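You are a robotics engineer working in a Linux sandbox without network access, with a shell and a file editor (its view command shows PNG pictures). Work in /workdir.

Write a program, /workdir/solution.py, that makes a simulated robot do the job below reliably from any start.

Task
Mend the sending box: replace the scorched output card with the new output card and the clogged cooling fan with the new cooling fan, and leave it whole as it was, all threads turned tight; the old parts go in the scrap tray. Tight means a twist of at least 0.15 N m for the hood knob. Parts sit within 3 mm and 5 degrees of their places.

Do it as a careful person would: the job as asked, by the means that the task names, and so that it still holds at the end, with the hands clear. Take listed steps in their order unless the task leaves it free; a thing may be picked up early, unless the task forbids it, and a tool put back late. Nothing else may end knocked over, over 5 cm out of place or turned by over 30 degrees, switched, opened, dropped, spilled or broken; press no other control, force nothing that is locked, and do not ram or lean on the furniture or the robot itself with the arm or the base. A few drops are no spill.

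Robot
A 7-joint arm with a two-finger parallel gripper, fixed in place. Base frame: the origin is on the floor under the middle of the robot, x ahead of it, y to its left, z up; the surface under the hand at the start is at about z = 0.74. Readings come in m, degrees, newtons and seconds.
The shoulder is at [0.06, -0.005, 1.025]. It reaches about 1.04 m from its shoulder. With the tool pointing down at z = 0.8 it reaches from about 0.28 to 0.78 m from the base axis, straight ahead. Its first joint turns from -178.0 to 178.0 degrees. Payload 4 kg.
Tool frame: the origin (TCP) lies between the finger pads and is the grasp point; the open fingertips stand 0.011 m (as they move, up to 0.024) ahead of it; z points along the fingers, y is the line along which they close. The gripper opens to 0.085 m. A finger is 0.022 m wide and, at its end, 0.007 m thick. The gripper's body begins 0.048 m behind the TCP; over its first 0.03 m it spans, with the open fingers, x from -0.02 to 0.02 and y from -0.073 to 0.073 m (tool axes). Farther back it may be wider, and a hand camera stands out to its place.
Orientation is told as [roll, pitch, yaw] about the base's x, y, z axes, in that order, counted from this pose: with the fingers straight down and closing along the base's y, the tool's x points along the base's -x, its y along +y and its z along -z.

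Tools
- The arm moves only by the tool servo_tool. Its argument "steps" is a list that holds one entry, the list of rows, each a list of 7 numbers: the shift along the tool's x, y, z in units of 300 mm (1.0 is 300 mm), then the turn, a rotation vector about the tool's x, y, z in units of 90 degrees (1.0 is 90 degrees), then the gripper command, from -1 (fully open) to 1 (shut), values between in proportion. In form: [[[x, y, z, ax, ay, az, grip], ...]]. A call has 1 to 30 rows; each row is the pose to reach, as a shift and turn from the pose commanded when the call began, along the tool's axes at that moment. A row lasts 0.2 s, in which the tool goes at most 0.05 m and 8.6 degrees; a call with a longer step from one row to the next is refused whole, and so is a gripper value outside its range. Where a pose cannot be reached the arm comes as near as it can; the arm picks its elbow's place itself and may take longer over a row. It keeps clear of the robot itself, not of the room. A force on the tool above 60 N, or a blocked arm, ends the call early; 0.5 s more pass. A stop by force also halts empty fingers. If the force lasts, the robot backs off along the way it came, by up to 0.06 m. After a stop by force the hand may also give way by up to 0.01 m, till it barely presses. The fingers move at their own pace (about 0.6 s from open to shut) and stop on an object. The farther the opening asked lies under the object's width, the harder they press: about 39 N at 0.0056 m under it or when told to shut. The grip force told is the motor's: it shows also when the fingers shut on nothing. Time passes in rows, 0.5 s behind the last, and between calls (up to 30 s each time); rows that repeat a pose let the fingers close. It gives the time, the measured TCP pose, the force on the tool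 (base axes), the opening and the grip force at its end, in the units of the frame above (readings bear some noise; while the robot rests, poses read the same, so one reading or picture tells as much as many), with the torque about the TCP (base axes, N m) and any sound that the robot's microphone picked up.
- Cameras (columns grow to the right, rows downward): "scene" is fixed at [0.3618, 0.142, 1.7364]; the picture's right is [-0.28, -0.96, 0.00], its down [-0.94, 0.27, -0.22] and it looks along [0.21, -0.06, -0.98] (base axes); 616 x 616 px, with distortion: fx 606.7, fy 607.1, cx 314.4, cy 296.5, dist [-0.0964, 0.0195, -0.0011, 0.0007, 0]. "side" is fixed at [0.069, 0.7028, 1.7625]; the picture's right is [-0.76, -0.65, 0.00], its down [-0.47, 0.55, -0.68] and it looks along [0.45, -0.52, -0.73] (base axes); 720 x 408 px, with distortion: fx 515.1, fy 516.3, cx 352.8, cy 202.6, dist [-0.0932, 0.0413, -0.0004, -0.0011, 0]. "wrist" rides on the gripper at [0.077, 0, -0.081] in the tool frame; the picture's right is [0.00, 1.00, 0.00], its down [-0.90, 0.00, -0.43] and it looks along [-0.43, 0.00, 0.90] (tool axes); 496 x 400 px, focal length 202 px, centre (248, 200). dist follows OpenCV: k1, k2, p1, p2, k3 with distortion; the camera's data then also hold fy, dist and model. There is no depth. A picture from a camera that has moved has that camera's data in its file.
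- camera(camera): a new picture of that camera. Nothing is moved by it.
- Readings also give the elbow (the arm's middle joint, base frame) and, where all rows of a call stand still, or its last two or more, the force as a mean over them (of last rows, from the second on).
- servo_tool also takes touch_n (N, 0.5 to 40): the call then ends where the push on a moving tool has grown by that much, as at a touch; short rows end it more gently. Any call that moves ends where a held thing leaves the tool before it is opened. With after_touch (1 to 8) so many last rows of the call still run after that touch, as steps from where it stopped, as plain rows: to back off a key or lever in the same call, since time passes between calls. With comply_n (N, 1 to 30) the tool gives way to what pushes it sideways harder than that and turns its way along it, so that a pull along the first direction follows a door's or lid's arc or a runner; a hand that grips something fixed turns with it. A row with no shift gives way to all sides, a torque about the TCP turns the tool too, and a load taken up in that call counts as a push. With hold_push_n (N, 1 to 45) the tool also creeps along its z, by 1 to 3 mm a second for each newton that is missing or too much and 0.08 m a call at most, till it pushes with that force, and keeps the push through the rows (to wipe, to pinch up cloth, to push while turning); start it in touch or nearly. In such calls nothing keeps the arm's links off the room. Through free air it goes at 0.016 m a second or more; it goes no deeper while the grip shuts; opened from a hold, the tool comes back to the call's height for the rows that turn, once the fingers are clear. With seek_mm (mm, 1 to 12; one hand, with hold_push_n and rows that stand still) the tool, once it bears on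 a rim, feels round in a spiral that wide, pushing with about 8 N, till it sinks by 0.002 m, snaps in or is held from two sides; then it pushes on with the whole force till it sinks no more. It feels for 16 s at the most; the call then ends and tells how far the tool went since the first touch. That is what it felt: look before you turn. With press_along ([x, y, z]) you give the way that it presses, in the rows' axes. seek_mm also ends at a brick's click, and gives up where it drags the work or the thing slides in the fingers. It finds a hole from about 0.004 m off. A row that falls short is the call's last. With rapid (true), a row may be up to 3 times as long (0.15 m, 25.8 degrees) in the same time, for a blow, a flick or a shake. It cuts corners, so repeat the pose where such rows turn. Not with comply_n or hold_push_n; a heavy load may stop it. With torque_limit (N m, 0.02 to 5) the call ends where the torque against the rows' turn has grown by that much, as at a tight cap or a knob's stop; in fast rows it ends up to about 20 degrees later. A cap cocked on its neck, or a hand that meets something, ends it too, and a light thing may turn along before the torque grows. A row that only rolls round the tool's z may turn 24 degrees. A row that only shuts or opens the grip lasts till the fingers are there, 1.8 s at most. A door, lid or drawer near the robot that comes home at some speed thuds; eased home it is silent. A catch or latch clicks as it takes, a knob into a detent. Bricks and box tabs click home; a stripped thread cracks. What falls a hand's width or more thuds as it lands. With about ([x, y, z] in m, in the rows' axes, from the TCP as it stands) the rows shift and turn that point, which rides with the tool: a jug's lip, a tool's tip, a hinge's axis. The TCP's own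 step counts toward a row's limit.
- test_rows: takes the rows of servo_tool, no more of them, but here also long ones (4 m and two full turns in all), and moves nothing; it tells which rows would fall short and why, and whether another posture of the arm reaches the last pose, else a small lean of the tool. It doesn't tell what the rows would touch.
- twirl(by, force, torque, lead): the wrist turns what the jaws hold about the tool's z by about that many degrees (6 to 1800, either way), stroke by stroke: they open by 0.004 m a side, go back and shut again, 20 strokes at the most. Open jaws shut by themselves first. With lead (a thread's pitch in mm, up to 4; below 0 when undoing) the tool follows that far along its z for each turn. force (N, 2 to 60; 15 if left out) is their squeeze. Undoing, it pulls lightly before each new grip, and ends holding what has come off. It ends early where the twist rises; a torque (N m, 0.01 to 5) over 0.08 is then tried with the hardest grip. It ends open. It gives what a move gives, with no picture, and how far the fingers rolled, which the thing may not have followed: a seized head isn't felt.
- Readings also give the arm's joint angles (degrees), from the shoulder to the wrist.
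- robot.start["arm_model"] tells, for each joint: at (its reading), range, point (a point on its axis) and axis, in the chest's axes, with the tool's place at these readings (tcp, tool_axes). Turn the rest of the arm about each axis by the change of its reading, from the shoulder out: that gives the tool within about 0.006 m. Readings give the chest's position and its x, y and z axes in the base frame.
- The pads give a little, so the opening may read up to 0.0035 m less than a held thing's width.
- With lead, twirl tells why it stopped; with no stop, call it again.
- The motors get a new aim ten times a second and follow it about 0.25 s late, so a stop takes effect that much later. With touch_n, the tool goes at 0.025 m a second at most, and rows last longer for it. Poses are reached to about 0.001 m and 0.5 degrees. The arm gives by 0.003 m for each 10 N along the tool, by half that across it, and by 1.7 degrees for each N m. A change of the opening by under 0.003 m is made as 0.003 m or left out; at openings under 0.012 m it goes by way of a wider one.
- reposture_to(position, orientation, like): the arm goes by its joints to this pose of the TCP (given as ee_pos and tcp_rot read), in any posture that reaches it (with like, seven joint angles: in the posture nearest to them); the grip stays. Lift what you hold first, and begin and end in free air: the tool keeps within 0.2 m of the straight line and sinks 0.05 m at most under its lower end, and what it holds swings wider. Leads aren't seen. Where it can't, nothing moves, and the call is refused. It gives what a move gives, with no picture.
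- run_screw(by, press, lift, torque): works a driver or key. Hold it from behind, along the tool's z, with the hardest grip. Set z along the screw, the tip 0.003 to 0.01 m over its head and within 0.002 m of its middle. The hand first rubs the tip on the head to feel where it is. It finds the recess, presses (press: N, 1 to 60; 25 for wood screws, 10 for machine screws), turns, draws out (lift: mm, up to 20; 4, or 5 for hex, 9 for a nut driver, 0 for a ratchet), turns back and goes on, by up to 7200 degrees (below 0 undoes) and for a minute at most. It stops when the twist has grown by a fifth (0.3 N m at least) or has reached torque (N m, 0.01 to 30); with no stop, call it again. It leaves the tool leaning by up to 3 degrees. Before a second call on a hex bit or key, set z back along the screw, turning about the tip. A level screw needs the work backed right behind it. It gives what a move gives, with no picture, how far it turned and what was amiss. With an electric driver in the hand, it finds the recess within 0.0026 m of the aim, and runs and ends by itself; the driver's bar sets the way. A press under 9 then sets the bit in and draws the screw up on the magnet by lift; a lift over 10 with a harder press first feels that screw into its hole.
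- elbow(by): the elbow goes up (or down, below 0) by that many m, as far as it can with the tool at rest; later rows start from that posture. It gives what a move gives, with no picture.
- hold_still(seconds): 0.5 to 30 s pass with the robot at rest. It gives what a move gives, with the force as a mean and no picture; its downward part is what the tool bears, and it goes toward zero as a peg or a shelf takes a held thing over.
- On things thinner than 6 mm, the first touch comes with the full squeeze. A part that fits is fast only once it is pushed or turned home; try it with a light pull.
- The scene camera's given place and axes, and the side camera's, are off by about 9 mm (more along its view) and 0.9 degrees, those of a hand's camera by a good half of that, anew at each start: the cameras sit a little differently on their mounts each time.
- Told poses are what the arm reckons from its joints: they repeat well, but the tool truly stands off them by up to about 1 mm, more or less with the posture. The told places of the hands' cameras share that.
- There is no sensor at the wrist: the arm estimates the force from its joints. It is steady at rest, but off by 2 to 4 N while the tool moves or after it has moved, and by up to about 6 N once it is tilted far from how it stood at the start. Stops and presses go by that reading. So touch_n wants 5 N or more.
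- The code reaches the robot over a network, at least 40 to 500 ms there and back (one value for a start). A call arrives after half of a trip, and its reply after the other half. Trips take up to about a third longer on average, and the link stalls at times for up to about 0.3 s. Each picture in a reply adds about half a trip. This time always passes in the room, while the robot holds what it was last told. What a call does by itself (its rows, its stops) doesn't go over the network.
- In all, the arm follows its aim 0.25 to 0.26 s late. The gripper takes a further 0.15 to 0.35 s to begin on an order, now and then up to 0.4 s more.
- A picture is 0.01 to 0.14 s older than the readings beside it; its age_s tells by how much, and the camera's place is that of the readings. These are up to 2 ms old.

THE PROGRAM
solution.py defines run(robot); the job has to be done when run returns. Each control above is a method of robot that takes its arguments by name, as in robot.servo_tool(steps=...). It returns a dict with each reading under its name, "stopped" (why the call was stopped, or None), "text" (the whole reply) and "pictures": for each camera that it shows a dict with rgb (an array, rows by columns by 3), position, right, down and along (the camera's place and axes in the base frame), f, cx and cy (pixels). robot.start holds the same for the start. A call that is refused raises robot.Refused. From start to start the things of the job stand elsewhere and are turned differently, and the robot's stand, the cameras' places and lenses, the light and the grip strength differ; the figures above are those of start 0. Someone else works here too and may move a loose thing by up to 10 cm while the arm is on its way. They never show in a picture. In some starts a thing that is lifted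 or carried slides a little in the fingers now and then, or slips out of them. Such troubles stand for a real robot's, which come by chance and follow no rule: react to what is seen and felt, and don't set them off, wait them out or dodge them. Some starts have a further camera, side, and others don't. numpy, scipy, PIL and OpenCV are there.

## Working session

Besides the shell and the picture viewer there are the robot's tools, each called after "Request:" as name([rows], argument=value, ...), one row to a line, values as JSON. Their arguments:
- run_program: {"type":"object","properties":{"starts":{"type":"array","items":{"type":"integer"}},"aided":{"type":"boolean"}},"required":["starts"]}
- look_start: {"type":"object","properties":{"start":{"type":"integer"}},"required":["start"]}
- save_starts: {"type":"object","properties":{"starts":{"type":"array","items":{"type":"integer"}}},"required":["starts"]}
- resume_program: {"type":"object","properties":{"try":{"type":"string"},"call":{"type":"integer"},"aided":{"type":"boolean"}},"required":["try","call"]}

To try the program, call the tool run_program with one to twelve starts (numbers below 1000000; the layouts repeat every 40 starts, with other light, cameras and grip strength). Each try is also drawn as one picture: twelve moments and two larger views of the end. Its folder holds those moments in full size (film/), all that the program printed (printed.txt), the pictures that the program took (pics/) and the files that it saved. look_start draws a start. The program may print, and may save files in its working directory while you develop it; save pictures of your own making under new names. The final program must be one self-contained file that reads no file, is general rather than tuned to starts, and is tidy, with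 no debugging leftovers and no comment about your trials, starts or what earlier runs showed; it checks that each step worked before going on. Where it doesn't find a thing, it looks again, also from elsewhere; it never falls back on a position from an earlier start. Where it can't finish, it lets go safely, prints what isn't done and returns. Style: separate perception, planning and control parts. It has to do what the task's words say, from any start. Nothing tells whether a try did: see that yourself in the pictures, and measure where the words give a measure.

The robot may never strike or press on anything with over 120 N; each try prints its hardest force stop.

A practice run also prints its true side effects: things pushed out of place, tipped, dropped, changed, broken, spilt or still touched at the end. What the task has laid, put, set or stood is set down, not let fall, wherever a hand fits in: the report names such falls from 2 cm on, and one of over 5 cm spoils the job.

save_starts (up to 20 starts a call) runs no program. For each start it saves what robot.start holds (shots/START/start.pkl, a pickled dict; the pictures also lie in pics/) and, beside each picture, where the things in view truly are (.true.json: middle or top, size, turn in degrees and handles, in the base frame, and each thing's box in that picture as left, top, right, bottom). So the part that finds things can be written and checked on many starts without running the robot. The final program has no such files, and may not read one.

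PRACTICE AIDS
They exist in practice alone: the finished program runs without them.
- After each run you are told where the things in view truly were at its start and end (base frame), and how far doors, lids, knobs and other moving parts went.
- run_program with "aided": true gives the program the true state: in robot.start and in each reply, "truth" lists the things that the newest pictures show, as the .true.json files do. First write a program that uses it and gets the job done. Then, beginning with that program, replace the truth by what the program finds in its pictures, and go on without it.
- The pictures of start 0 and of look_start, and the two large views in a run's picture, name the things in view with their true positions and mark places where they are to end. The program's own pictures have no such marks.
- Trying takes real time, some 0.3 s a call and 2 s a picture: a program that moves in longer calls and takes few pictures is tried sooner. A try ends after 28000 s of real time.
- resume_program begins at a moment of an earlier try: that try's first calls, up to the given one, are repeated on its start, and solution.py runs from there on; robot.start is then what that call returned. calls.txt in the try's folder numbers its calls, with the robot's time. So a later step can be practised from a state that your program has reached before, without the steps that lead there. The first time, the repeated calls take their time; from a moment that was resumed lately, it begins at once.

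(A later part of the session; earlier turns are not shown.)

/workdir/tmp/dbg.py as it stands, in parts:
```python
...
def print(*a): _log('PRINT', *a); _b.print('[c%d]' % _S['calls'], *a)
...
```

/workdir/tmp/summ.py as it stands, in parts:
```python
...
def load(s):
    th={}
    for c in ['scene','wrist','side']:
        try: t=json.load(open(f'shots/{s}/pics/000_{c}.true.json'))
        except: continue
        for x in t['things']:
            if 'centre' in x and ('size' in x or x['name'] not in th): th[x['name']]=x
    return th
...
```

```bash
cd /workdir; ls shots | head -50; ls runs | tail -30
```

```text
0
1
10
11
12
13
14
15
16
17
18
19
2
20
21
22
23
24
25
26
27
28
29
3
30
31
32
33
34
35
36
37
38
39
4
5
6
7
8
9
034_start73
034_start75
035_start41
036_start41
037_start41
038_start57
039_start76
039_start77
039_start78
039_start79
039_start83
039_start85
039_start86
039_start87
040_start78
041_start83
042_start77
043_start83
044_start100
044_start101
044_start102
044_start103
044_start104
044_start105
044_start106
044_start107
044_start108
044_start109
044_start110
044_start111
```

```bash
cd /workdir && ls shots/0 shots/0/pics; cat shots/0/pics/*wrist*.true.json | head -c 3000; echo; ls runs/044_start100; cat runs/044_start100/printed.txt | tail -30
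```

```text
shots/0:
pics
start.pkl

shots/0/pics:
000_scene.json
000_scene.png
000_scene.true.json
000_side.json
000_side.png
000_side.true.json
000_wrist.json
000_wrist.png
000_wrist.true.json
{"time_s": 0.0, "things": [{"name": "cooling fan", "centre": [0.554, 0.281, 0.765], "size": [0.015, 0.05, 0.05], "yaw": 44.0, "tilt": 0, "foot_top_z": [0.74, 0.79], "box": [409, 183, 451, 211]}, {"name": "sending box hood", "centre": [0.625, 0.03, 0.787], "size": [0.18, 0.12, 0.08], "yaw": -90.0, "tilt": 0, "foot_top_z": [0.747, 0.827], "box": [272, 197, 366, 256]}, {"name": "output card", "centre": [0.758, 0.144, 0.766], "size": [0.056, 0.008, 0.045], "yaw": -56.0, "tilt": 1, "foot_top_z": [0.744, 0.789]}, {"name": "hood knob", "centre": [0.625, 0.03, 0.835], "size": [0.028, 0.028, 0.017], "yaw": -90.0, "tilt": 0, "foot_top_z": [0.827, 0.844], "box": [313, 233, 329, 249]}, {"name": "scrap tray", "top": [0.63, -0.205, 0.744], "size": [0.124, 0.164], "yaw": -90.0}, {"name": "scrap tray", "centre": [0.63, -0.205, 0.755], "size": [0.13, 0.17, 0.03], "yaw": -90.0, "tilt": 0, "foot_top_z": [0.74, 0.77], "box": [181, 188, 241, 253]}, {"name": "sending box", "centre": [0.625, 0.03, 0.788], "size": [0.188, 0.128, 0.096], "yaw": -90.0, "tilt": 0, "foot_top_z": [0.74, 0.836], "box": [270, 194, 353, 240]}]}
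calls.txt
film
film.png
pics
printed.txt
solution.py
The box is mended.
```

```bash
cd /workdir && cat src/40_planning.py
```

```text
# ======================================================================
# Planning
# ======================================================================

class Reach:
    """What the arm can reach, reckoned with its elbow up."""

    def __init__(self, start):
        model = start["arm_model"]
        shoulder, elbow, wrist, tcp = (vec(*p) for p in (*model["point"][1:6:2], model["tcp"]))
        self.shoulder = vec(*start["chest position"]) + shoulder
        self.upper, self.fore = np.linalg.norm(elbow - shoulder), np.linalg.norm(wrist - elbow)
        self.hand = np.linalg.norm(tcp - wrist)
        self.shortest, self.longest = 0.26, self.upper + self.fore - 0.012

    def bearing(self, point):
        return heading(point - self.shoulder)

    def _to_wrist(self, tool):
        return tool.ahead(-self.hand).p - self.shoulder

    def wrist_angles(self, tool):
        """How far the wrist bends, and how far its last joint is from the middle of its range."""
        line = self._to_wrist(tool)
        span = min(np.linalg.norm(line), self.longest)
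        along = (span ** 2 + self.upper ** 2 - self.fore ** 2) / (2 * span)
        upward = unit(UP - unit(line) * unit(line)[2])
        forearm = unit(line) * (span - along) - upward * np.sqrt(max(self.upper ** 2 - along ** 2, 0.0))
        return (angle_between(forearm, tool.R[:, 2]),
                angle_between(np.cross(tool.R[:, 2], forearm), tool.R[:, 1]))

    def allows(self, tool):
        bend, roll = self.wrist_angles(tool)
        return self.shortest <= np.linalg.norm(self._to_wrist(tool)) <= self.longest and 12 < bend < 112 and roll < 168

    def nearest(self, tool):
        """The pose itself, or shifted level toward or from the shoulder until it is in reach."""
        line = self._to_wrist(tool)
        out = np.hypot(*line[:2])
        limits = np.sqrt(np.maximum(vec(self.shortest, self.longest) ** 2 - line[2] ** 2, 0.01))
        return tool.shifted((np.clip(out, *limits) - out) * unit(line * (1, 1, 0)))

    def glide(self, start, goal, step, roll=0.0):
        """Poses from start to goal, turning the way that keeps the last joint (now at roll) in range."""
        (yaw, lean), (goal_yaw, goal_lean) = yaw_and_lean(start), yaw_and_lean(goal)
        swing = wrap(goal_yaw - yaw)
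        if abs(swing) > 10 or start.gap(goal)[0] > 0.05:
            middle = self.bearing(start.p) + 180
            goal_middle = middle + wrap(self.bearing(goal.p) + 180 - middle)
            swing = goal_middle + wrap(goal_yaw - goal_middle) - (middle + roll + wrap(yaw - middle - roll))
        dip = ramp(abs(swing), 60, 120)     # a long swing is made with the fingers nearly straight down
        tipping = np.linalg.norm(goal_lean - lean) + dip * np.pi * np.linalg.norm([lean, goal_lean], axis=1).max()
        count = int(np.ceil(max(1, start.gap(goal)[0] / step, (abs(swing) + tipping) / 8)))
        return [hand_pose(start.p + (goal.p - start.p) * t, yaw + swing * t,
                          (lean + (goal_lean - lean) * t) * (1 - dip * np.sin(np.pi * t)))
                for t in np.arange(1, count + 1) / count]


class Bench:
    """The work bench and what is believed to stand on it."""

    LEAFLET_GAP, LEAFLET_SLOPE, LOOSE_HEIGHT = 0.175, 0.5, 0.084

    def __init__(self):
        self.level = BENCH_LEVEL
        self.box, self.hood, self.knob = Thing("box", BOX), Thing("hood", HOOD), Thing("hood knob", KNOB)
        self.new_card, self.old_card = Thing("new card", NEW_CARD), Thing("scorched card", OLD_CARD)
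        self.new_fan, self.old_fan = Thing("new fan", NEW_FAN), Thing("clogged fan", OLD_FAN)
        self.sound_card, self.holder = Thing("sound card", NEW_CARD), Thing("spares holder", HOLDER)
        self.tray, self.puller = Thing("scrap tray", TRAY), Thing("module puller", PULLER)
        self.things = [value for value in vars(self).values() if isinstance(value, Thing)]
        self.seats = {}
        self.front = None       # frame at the box as first seen, x pointing away from the robot
        self.edges = []
        self.blocked = []       # places that looked free and were not

    def under(self, pose):
        """The upright pose on the bench under a pose."""
        return standing(pose.p, pose.yaw).at_height(self.level)

    def place_box(self, pose):
        self.box.pose = pose
        for thing, seat in self.seats.items():
            thing.pose = pose @ seat

    def seat(self, thing, seat):
        self.seats[thing] = seat
        thing.pose = self.box.pose @ seat

    def empty_seats(self, thing):
        """The poses in which a part would stand if it had fallen into an empty place of the box."""
        seats = [FAN_SOCKET] if thing.kind in (NEW_FAN, OLD_FAN) else CARD_SLOTS if thing.kind in (NEW_CARD, OLD_CARD) else []
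        return [self.box.pose @ seat for seat in seats
                if self.hood not in self.seats and all(seat.gap(taken)[0] > 0.01 for taken in self.seats.values())]

    def lose(self, thing, near):
        self.seats.pop(thing, None)
        thing.pose, thing.last = None, near

    def in_tray(self, points):
        return np.all(np.abs(self.tray.pose.to_local(points)) < (0.075, 0.055, 0.04), axis=-1)

    def ground(self, centre, radius, step, margin=0.0):
        """Points round a centre on which something could rest: the bench's top and the tray's floor."""
        points = disc(centre * (1, 1, 0) + UP * self.level, radius, step)
        if self.tray.pose is not None:
            points[self.in_tray(points), 2] += TRAY_FLOOR
        return points[self.on_bench(points, margin)]

    def stands_free(self, thing):
        """Whether a thing stands upright on the bench with room round it."""
        corners = corners_of(thing.kind.shape, thing.pose)
        return (thing.pose.tilt < 3 and corners[:, 2].min() < self.level + 0.003
                and self.on_bench(corners).all() and self.room(corners, [thing]) > 0.03)

    def solids(self, but=()):
        return [(thing.kind.shape, thing.pose) for thing in self.things if thing.pose is not None and thing not in but]

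    def on_bench(self, points, margin=0.0):
        """Which points lie inside the bench's edges and in front of the leaflet."""
        inside = self.front.to_local(points)[:, 0] < self.LEAFLET_GAP + 0.03 - margin
        for normal, offset in self.edges:
            inside &= points @ normal < offset - margin
        return inside

    def _leaflet_room(self, points, things):
        """Distance to the slanted plane, behind the box and these things, that the hand stays in front of."""
        behind = [self.front.to_local(thing.pose.p)[0] + 0.025 for thing in things if thing.pose is not None]
        local = self.front.to_local(points)
        room = max([self.LEAFLET_GAP, *behind]) + self.LEAFLET_SLOPE * local[:, 2] - local[:, 0]
        return room.min() / np.hypot(1, self.LEAFLET_SLOPE)

    def room(self, points, but=()):
        """The least distance from the points to anything on the bench."""
        least = 1.0 if self.front is None else self._leaflet_room(points, but)
        points = points[points[:, 2] < self.level + 0.13]
        for shape, pose in self.solids(but):
            local = pose.to_local(points)
            local = local[np.abs(local).max(axis=1) < 0.16]
            if len(local):
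                least = min(least, *(part.distance(local).min() for part in shape))
        return least

    def clear_of_all(self, points):
        """Whether the points are over all loose things and well off all that is known."""
        return points[:, 2].min() > self.level + self.LOOSE_HEIGHT and self.room(points) > 0.016


def raised_clear(bench, reach, tool, points):
    """The tool's pose, raised until the points (tool frame) are clear of everything."""
    while tool.p[2] < 1.1 and not bench.clear_of_all(tool.to_world(points)):
        tool = reach.nearest(tool.raised(0.01))
    return tool


def plan_route(bench, reach, start, goal, points, step, roll):
    """Poses that lead up, across and down again, with the points (tool frame) clear of everything."""
    for height in np.arange(min(start.p[2], goal.p[2]), 1.1, 0.01):
        first, last = (reach.nearest(pose.at_height(max(height, pose.p[2]))) for pose in (start, goal))
        if all(bench.clear_of_all(pose.to_world(points)) for pose in [first, *reach.glide(first, last, 0.008, roll)[::-1]]):
            break
    across = reach.glide(first, last, step, roll)
    rise = reach.glide(start, start.at_height(first.p[2]), 0.02) if first.p[2] > start.p[2] + 1e-4 else []
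    sink = reach.glide(goal.at_height(last.p[2]), goal, 0.02) if last.p[2] > goal.p[2] + 1e-4 else []
    legs = [[reach.nearest(pose) for pose in leg] for leg in (rise, across, sink) if leg]
    return [pose for leg in legs for pose in leg + leg[-1:]]


ALL_ROUND = (-125, -45, 45, 125)


def view_poses(reach, point, swings=(-50, 50), height=0.10, aside=0.0):
    """Tool poses from which the hand camera looks at a point from several sides; from aside it looks aslant."""
    yaws = reach.bearing(point) + 180 + np.asarray(swings)
    return [reach.nearest(hand_pose(point + UP * height - aside * toward(yaw), yaw)) for yaw in yaws]


def close_views(reach, kind, pose, height):
    """Two tool poses from which the hand camera sees a thing's broad side, with a good base between."""
    centre, thinnest = pose.p, pose.R[:, np.argmin(kind.shape[0].half)]
    swings = np.arange(-135, 136, 15)
    views = view_poses(reach, centre, swings, height)
    lines = [unit((view @ CAMERA_MOUNT).p - centre) for view in views]
    worth = [min(abs(line @ thinnest), 0.4) - 0.0005 * abs(swing) for line, swing in zip(lines, swings)]
    pairs = [(worth[i] + worth[j] + 0.6 * np.linalg.norm(lines[i] - lines[j]), i, j)
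             for i, j in itertools.combinations(range(len(views)), 2) if swings[j] - swings[i] <= 120]
    return [views[i] for i in max(pairs)[1:]]


# A grip: its dislike, the tool's pose in the thing's frame, the thing's width there, and the
# opening that the jaws come with.
Grip = namedtuple("Grip", "dislike tool width opening")
# How to take a thing: the dislike, its pose (of those that look alike), and the grip.
Move = namedtuple("Move", "dislike pose grip")
APPROACH = 0.045
STEEPEST_LEAN = 62


def usual_grips(holds):
    for hold in holds:
        for side, lean, depth in itertools.product((-90, 90), hold.leans, hold.depths):
            tool = hand_pose((0, 0, hold.pivot), hold.across + side, lean_toward(hold.across + 90, lean))
            yield Grip(hold.cost + 2 * (hold.depths[0] - depth), tool.ahead(depth / 1000 - fingertip_lead(hold.width)),
                       hold.width, hold.width + 2 * hold.room)


def makeshift_grips(shape, pose):
    """Grips from above on any two opposite faces of a thing at this pose, down to a pinch on a corner."""
    size, normals = shape[0].half.max(), shape[0].normals
    skin = np.vstack([part.skin(size / 30) for part in shape])
    for closing in normals[normals @ (1.0, 0.01, 1e-4) > 0]:
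        steepest = unit(np.cross(closing, np.cross(-pose.R[2], closing)))
        if abs(closing @ pose.R[2]) > 0.85:
            continue
        for lean, aside in itertools.product(range(-50, 51, 10), (0.0, -0.4, 0.4, -0.8, 0.8, -1.1, 1.1)):
            fingers = turn(lean * closing) @ steepest
            axes = np.c_[np.cross(closing, fingers), closing, fingers]
            lane = skin @ axes
            lane = lane[np.abs(lane[:, 0] - aside * size) < 0.010]
            for depth in (0.018, 0.013, 0.010, 0.008, 0.006, 0.005, 0.004, 0.003) if len(lane) else ():
                tip = lane[:, 2].min() + depth
                pinched = lane[lane[:, 2] < tip]
                width, middle = np.ptp(pinched[:, 1]), (pinched[:, 1].max() + pinched[:, 1].min()) / 2
                touched = pinched[np.abs(pinched[:, 1] - middle) > width / 2 - 0.0012]
                bite, span = tip - touched[:, 2].min(), np.ptp(touched[:, 0])
                if width > 0.07 or bite < 0.002 or bite * span < 2e-5:
                    continue
                tool = Pose(axes @ (aside * size, middle, tip - fingertip_lead(width)), axes)
                for (room, cramped), turned in itertools.product(((0.007, 0), (0.003, 25)), HALF_TURNS):
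                    yield Grip(0.002 / (bite * span) + 15 * abs(aside) + cramped, tool @ Pose(R=turned),
                               width, max(width + 2 * room, 0.012))


def easy_poses(reach, poses):
    """Those of the (dislike, tool pose, ...) entries that are in reach, with the dislike of their awkwardness added."""
    for cost, tool, *rest in poses:
        lean = angle_between(tool.R[:, 2], -UP)
        if lean < STEEPEST_LEAN and reach.allows(tool) and reach.allows(tool.raised(0.025)):
            roll = reach.wrist_angles(tool)[1]
            yield (cost + lean / 2 + 0.02 * roll + 100 * (roll > 150), tool, *rest)


def hand_fits(bench, thing, tool, grip, margin=0.002):
    """Whether the hand can come to this pose and close or open there."""
    for opening, back in ((grip.width, 0.0), (grip.opening, 0.0), (grip.opening, 0.02), (grip.opening, APPROACH)):
        points = tool.ahead(-back).to_world(hand_points(round(1000 * opening)))
        if points[:, 2].min() < bench.level + 0.0005 or bench.room(points, [thing]) < margin:
            return False
    return True


def plan_set_down(bench, reach, thing, grip, goals):
    """The best of the goals, each a (dislike, pose), for a thing in this grip; None if none will do."""
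    options = easy_poses(reach, [(cost, goal @ grip.tool, goal) for cost, goal in goals])
    return next(((cost, goal) for cost, tool, goal in sorted(options, key=lambda option: option[0])
                 if hand_fits(bench, thing, tool, grip)), None)


def plan_move(bench, reach, thing, pose, goals, firmly=False):
    """The best way to grip a thing at this pose and take it to one of the goals; None if there is none."""
    poses = [pose @ Pose(R=symmetry) for symmetry in thing.kind.turns]
    grips = usual_grips(hold for hold in thing.kind.holds if hold.firm or not firmly)
    picks = easy_poses(reach, [(grip.dislike, alike @ grip.tool, alike, grip) for grip in grips for alike in poses])
    set_down = functools.lru_cache(maxsize=None)(lambda grip: plan_set_down(bench, reach, thing, grip, goals))
    least, best = min(cost for cost, _ in goals), None
    for cost, tool, alike, grip in sorted(picks, key=lambda pick: pick[0]):
        if best and cost + least >= best.dislike:
            break
        ending = hand_fits(bench, thing, tool, grip) and set_down(grip)
        if ending and (best is None or cost + ending[0] < best.dislike):
            best = Move(cost + ending[0], alike, grip)
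    return best


def plan_rescue(bench, reach, thing):
    """The best way to get hold of a thing at all; None if there is none."""
    grips = makeshift_grips(thing.kind.shape, thing.pose)
    picks = sorted(easy_poses(reach, [(grip.dislike, thing.pose @ grip.tool, grip) for grip in grips]),
                   key=lambda pick: pick[0])
    return next((Move(cost, thing.pose, grip) for margin in (0.002, 0.0) for cost, tool, grip in picks
                 if hand_fits(bench, thing, tool, grip, margin)), None)


def plan_stations(bench, reach, thing, spots, goals, firmly):
    """Ways to set a thing down on the way, with the dislike of going on from there to one of the goals."""
    def onward(pose):
        move = plan_move(bench, reach, thing, pose, goals, firmly)
        return move.dislike if move else 300
    return lays_on(thing, spots, bench.front.yaw + np.arange(0, 360, 45), onward)


def free_spots(bench, reach, thing, pictures, wish):
    """Points of bare bench with room for a thing, each with its dislike, the best first."""
    large = thing is bench.hood
    half = thing.kind.shape[0].half[:2] + 0.004 if large else np.full(2, thing.kind.shape[0].half.max() + 0.004)
    foot = vec(*[(x, y, 0) for x in np.linspace(-half[0], half[0], 9) for y in np.linspace(-half[1], half[1], 9)])
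    spots = disc(wish, 0.3, 0.0125)
    spots = spots[np.abs(np.linalg.norm((spots - reach.shoulder)[:, :2], axis=1) - 0.495) < 0.165]
    points = (spots[:, None] + foot @ bench.front.R.T).reshape(-1, 3)
    unfit = 600 * (1 - plain_bench(pictures, points)) + 2000 * ~bench.on_bench(points, 0.0 if large else 0.04)
    cost = 300 * np.linalg.norm(spots - wish, axis=1) + unfit.reshape(len(spots), -1).mean(axis=1)
    for place in bench.blocked:
        cost += 1000 * (np.linalg.norm((spots - place)[:, :2], axis=1) < half.max())
    for other in bench.things:
        if other.pose is not None and other is not thing:
            local = other.pose.to_local(points * (1, 1, 0) + UP * other.pose.p[2])
            gap = np.min([part.distance(local * (1, 1, 0) + UP * part.centre[2]) for part in other.kind.shape], axis=0)
            gap = gap.reshape(len(spots), -1).min(axis=1)
            wanted = 0.014 if large and other is bench.tray else 0.045
            cost += 60 * ramp(gap, wanted, 0.008) + 1000 * (gap < 0.008)
    chosen = []
    while len(chosen) < 4 and cost.min() < 400:
        chosen.append((cost.min(), spots[cost.argmin()]))
        cost[np.linalg.norm(spots - chosen[-1][1], axis=1) < 0.04] = np.inf
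    return chosen


def lays_on(thing, spots, yaws, onward=lambda settled: 0):
    """Goals for a thing on the spots, each a (dislike, point); onward rates the pose into which it would settle."""
    goals = []
    for (cost, spot), group, yaw in itertools.product(spots, thing.kind.lays, yaws):
        poses = [Pose(spot, about_z(yaw) @ axes) for _, axes in group]
        poses = [pose.raised(spot[2] - corners_of(thing.kind.shape, pose)[:, 2].min()) for pose in poses]
        cost += onward(poses[0])
        goals += [(cost + dislike, pose) for (dislike, _), pose in zip(group, poses)]
    return goals


def tray_places(bench, thing):
    """Goals in the scrap tray, away from its walls and from what lies in it."""
    others = [other.pose.p for other in bench.things if other not in (thing, bench.tray) and other.pose is not None]
    spots = bench.tray.pose.to_world([(x, 0, TRAY_FLOOR) for x in (-0.038, 0.0, 0.038)])
    crowding = [sum(100 * ramp(np.linalg.norm((spot - other)[:2]), 0.075, 0.03) for other in others) for spot in spots]
    return lays_on(thing, list(zip(crowding + vec(0, 30, 0), spots)), bench.tray.pose.yaw + np.arange(0, 360, 90))
```

```bash
cd /workdir && cat > tmp/t_yaws.py <<'E'
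import json,glob
for s in range(40):
    seen={}
    for f in glob.glob(f'/workdir/shots/{s}/pics/*.true.json'):
        for t in json.load(open(f))['things']:
            if 'centre' in t: seen[t['name']]=t
    b=seen['sending box']['yaw']
    w=lambda a:(a+180)%360-180
    print(s,b,[ (n, w(seen[n]['yaw']-b)) for n in ('output card','cooling fan') if n in seen], [n for n in seen if n not in ('output card','cooling fan','sending box','sending box hood','hood knob','scrap tray')])
E
python3 tmp/t_yaws.py
```

```text
0 -90.0 [('output card', 34.0), ('cooling fan', 134.0)] []
1 -90.0 [('output card', -18.0), ('cooling fan', -107.0)] ['module puller', 'cloth']
2 -90.0 [('output card', -36.0), ('cooling fan', -148.0)] ['spares holder']
3 -90.0 [('output card', 35.0), ('cooling fan', 40.0)] ['module puller', 'cloth', 'sending box leaflet']Traceback (most recent call last):
  File "/workdir/tmp/t_yaws.py", line 7, in <module>
    b=seen['sending box']['yaw']
      ~~~~^^^^^^^^^^^^^^^
KeyError: 'sending box'
```

```bash
cd /workdir && sed -i "s/b=seen\['sending box'\]\['yaw'\]/b=(seen.get('sending box') or seen.get('sending box hood') or {'yaw':-90})['yaw']/" tmp/t_yaws.py && python3 tmp/t_yaws.py | cut -c1-90
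```

```text
0 -90.0 [('output card', 34.0), ('cooling fan', 134.0)] []
1 -90.0 [('output card', -18.0), ('cooling fan', -107.0)] ['module puller', 'cloth']
2 -90.0 [('output card', -36.0), ('cooling fan', -148.0)] ['spares holder']
3 -90.0 [('output card', 35.0), ('cooling fan', 40.0)] ['module puller', 'cloth', 'sending
4 -90.0 [('output card', -11.0), ('cooling fan', -142.0)] []
5 -90.0 [('output card', 17.0), ('cooling fan', -29.0)] ['cloth']
6 -90.0 [('output card', -3.0), ('cooling fan', 82.0)] ['spares holder']
7 -90.0 [('output card', -24.0), ('cooling fan', 24.0)] ['spares holder', 'module puller']
8 -90.0 [('output card', -2.0), ('cooling fan', 61.0)] []
9 -90.0 [('output card', 36.0), ('cooling fan', -171.0)] ['spares holder']
10 -90.0 [('output card', 7.0), ('cooling fan', 27.0)] ['spares holder', 'module puller']
11 -45.0 [('output card', -10.0), ('cooling fan', 35.0)] ['module puller', 'spares holder'
12 -90.0 [('output card', -27.0), ('cooling fan', -5.0)] []
13 -90.0 [('output card', -10.0), ('cooling fan', -144.0)] []
14 -90.0 [('output card', 21.0), ('cooling fan', 114.0)] []
15 -90.0 [('output card', 10.0), ('cooling fan', -175.0)] ['module puller']
16 -90.0 [('output card', -13.0), ('cooling fan', -55.0)] []
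17 -90.0 [('output card', 10.0), ('cooling fan', 169.0)] []
18 -90.0 [('output card', -3.0), ('cooling fan', -168.0)] []
19 -90.0 [('output card', -1.0), ('cooling fan', 5.0)] ['spares holder']
20 -90.0 [('output card', 22.0), ('cooling fan', -173.0)] ['spares holder', 'module puller
21 -90.0 [('output card', -29.0), ('cooling fan', 129.0)] ['spares holder']
22 -90.0 [('output card', 29.0), ('cooling fan', -170.0)] []
23 -90.0 [('output card', -34.0), ('cooling fan', 43.0)] ['cloth']
24 -90.0 [('output card', 1.0), ('cooling fan', -125.0)] []
25 -90.0 [('output card', 7.0), ('cooling fan', -24.0)] []
26 -90.0 [('output card', -10.0), ('cooling fan', -12.0)] ['spares holder', 'module puller
27 -90.0 [('output card', -31.0), ('cooling fan', 164.0)] []
28 -90.0 [('output card', -21.0), ('cooling fan', 135.0)] ['cloth']
29 -90.0 [('output card', 8.0), ('cooling fan', -47.0)] []
30 -90.0 [('output card', 0.0), ('cooling fan', 165.0)] []
31 -90.0 [('output card', -13.0), ('cooling fan', -129.0)] ['spares holder', 'module pulle
32 -90.0 [('output card', 6.0), ('cooling fan', -53.0)] ['cloth']
33 -90.0 [('output card', -15.0), ('cooling fan', -58.0)] []
34 -90.0 [('output card', 14.0), ('cooling fan', 155.0)] ['module puller', 'spares holder'
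35 -90.0 [('output card', -1.0), ('cooling fan', 110.0)] ['spares holder']
36 -90.0 [('output card', 8.0), ('cooling fan', 164.0)] ['module puller', 'spares holder']
37 -90.0 [('output card', 13.0), ('cooling fan', -137.0)] ['spares holder']
38 -90.0 [('output card', 27.0), ('cooling fan', 103.0)] ['spares holder']
39 -90.0 [('output card', -1.0), ('cooling fan', 154.0)] []
```

```bash
cd /workdir && cat build.sh && ./build.sh dbg && tail -60 solution.py && df -h /workdir | tail -1 && du -sh runs
```

```text
#!/bin/sh
# ./build.sh [dbg [extra files]] -> solution.py
cd /workdir; cat src/*.py > solution.py
if [ "$1" = dbg ]; then shift; cat tmp/dbg.py "$@" >> solution.py; fi
python3 -m py_compile solution.py && wc -l solution.py
2150 solution.py
_wrap('search_tumbled', _show_s)
_ho = Hand.height_over
def _height_over(self, pose):
    r = _ho(self, pose); s = (r and round(r * 1e3, 1), _S['calls'])
    if s != _S.get('ho'): _log('    height_over', s[0], 'off', pose.to_local((self.arm.pose @ self.held).p)[:2] * 1e3)
    _S['ho'] = s; return r
Hand.height_over = _height_over
_wrap('bench_edge', lambda r, p, c, *a: 'None' if r is None else '%.0f at %.3f' % (heading(r[0]), r[1] - r[0] @ c))
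_wrap('card_blueness', lambda r, *a: '%.2f' % r)
_fit_pose = fit_pose
def fit_pose(*a, **k):
    r = _fit_pose(*a, **k); who = _sys._getframe(1).f_code.co_name
    if who == 'sighting': who = _sys._getframe(2).f_code.co_name
    if who == 'review' and (r.count < 40 or r.support > .5): return r
    if who not in ('search', 'search_tumbled', '<listcomp>', '<genexpr>') or _sys._getframe(2).f_code.co_name == 'confirm': _log('    fit', who, _P(r.pose), 'x', r.x, 'supp %.2f n %d' % (r.support, r.count))
    return r
_pic_init = Picture.__init__
def _picture_init(self, data, tool=None, mount=None, opening=None):
    _pic_init(self, data, tool, mount, opening); t = lambda p: p and (p.p, p.R); self._data = dict(data)
    _pickle.dump({'data': dict(data), 'tool': t(tool), 'mount': t(mount), 'opening': opening, 'truth': _S['truth']}, open('p%03d.pkl' % _S['pics'], 'wb'))
Picture.__init__ = _picture_init
_init = Job.__init__
def _job_init(self, robot): _S['job'] = self; _init(self, robot)
Job.__init__ = _job_init
def _t(p): return p and (p.p, p.R)
def _state(job):
    b, h = job.bench, job.hand; N = {id(v): k for k, v in vars(b).items() if isinstance(v, Thing)}
    return dict(start=job.robot.start, mount=_t(job.arm.mount), level=b.level, front=_t(b.front), edges=b.edges, steps=len(job.steps), opening=job.arm.opening,
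                poses={k: _t(getattr(b, k).pose) for k in N.values()}, seats={N[id(t)]: _t(p) for t, p in b.seats.items()},
                slot=job.slot and CARD_SLOTS.index(job.slot), overview=[(p._data, _t(p.tool), p.opening) for p in job.lookout.survey])
def _restore(job, s, now):
    b = job.bench; P = lambda t: t and Pose(*t)
    job.arm.mount, b.level, b.front, b.edges, job.arm.opening = P(s['mount']), s['level'], P(s['front']), s['edges'], s['opening']
    for k, t in s['poses'].items(): getattr(b, k).pose = P(t)
    b.seats = {getattr(b, k): P(t) for k, t in s['seats'].items()}
    job.slot = None if s['slot'] is None else CARD_SLOTS[s['slot']]
    job.lookout.survey = [Picture(d, P(t), job.arm.mount, o) for d, t, o in s['overview']]
    if b.tray.pose: job.lookout.views[b.tray] = (Sighting(b.tray.pose, TRAY.rests[0].shape, RESTING, 1, 1), job.lookout.survey)
    job.steps = job.steps[-s['steps']:]
    if 'ee_pos' not in now: now = job.robot.hold_still(seconds=0.5)
    job.arm._read(now); job.arm._forget_aim()
class _Steps(list):
    def pop(s, i):
        r = list.pop(s, i); _log('=== done', r[0], 'c%d' % _S['calls'])
        _pickle.dump(_state(_S['job']), open('state_c%d.pkl' % _S['calls'], 'wb')); return r
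_RESUME = None; _HOOK = None
_work = Job.work
def _job_work(self):
    if _RESUME: _restore(self, _S['state'], _S['now'])
    self.steps = _Steps(self.steps)
    if _HOOK: return _HOOK(self)
    _work(self)
Job.work = _job_work
_run = run
def run(robot):
    proxy = _Proxy(robot)
    if _RESUME:
        _S['state'] = _pickle.load(open(_RESUME, 'rb')); _S['now'] = robot.start; proxy.start = _S['state']['start']
    try: _run(proxy)
    except Exception: _log(_tb.format_exc()); _b.print(_tb.format_exc()[-700:])
/dev/vda        252G  9.4G   72G  12% /
7.8G	runs
```

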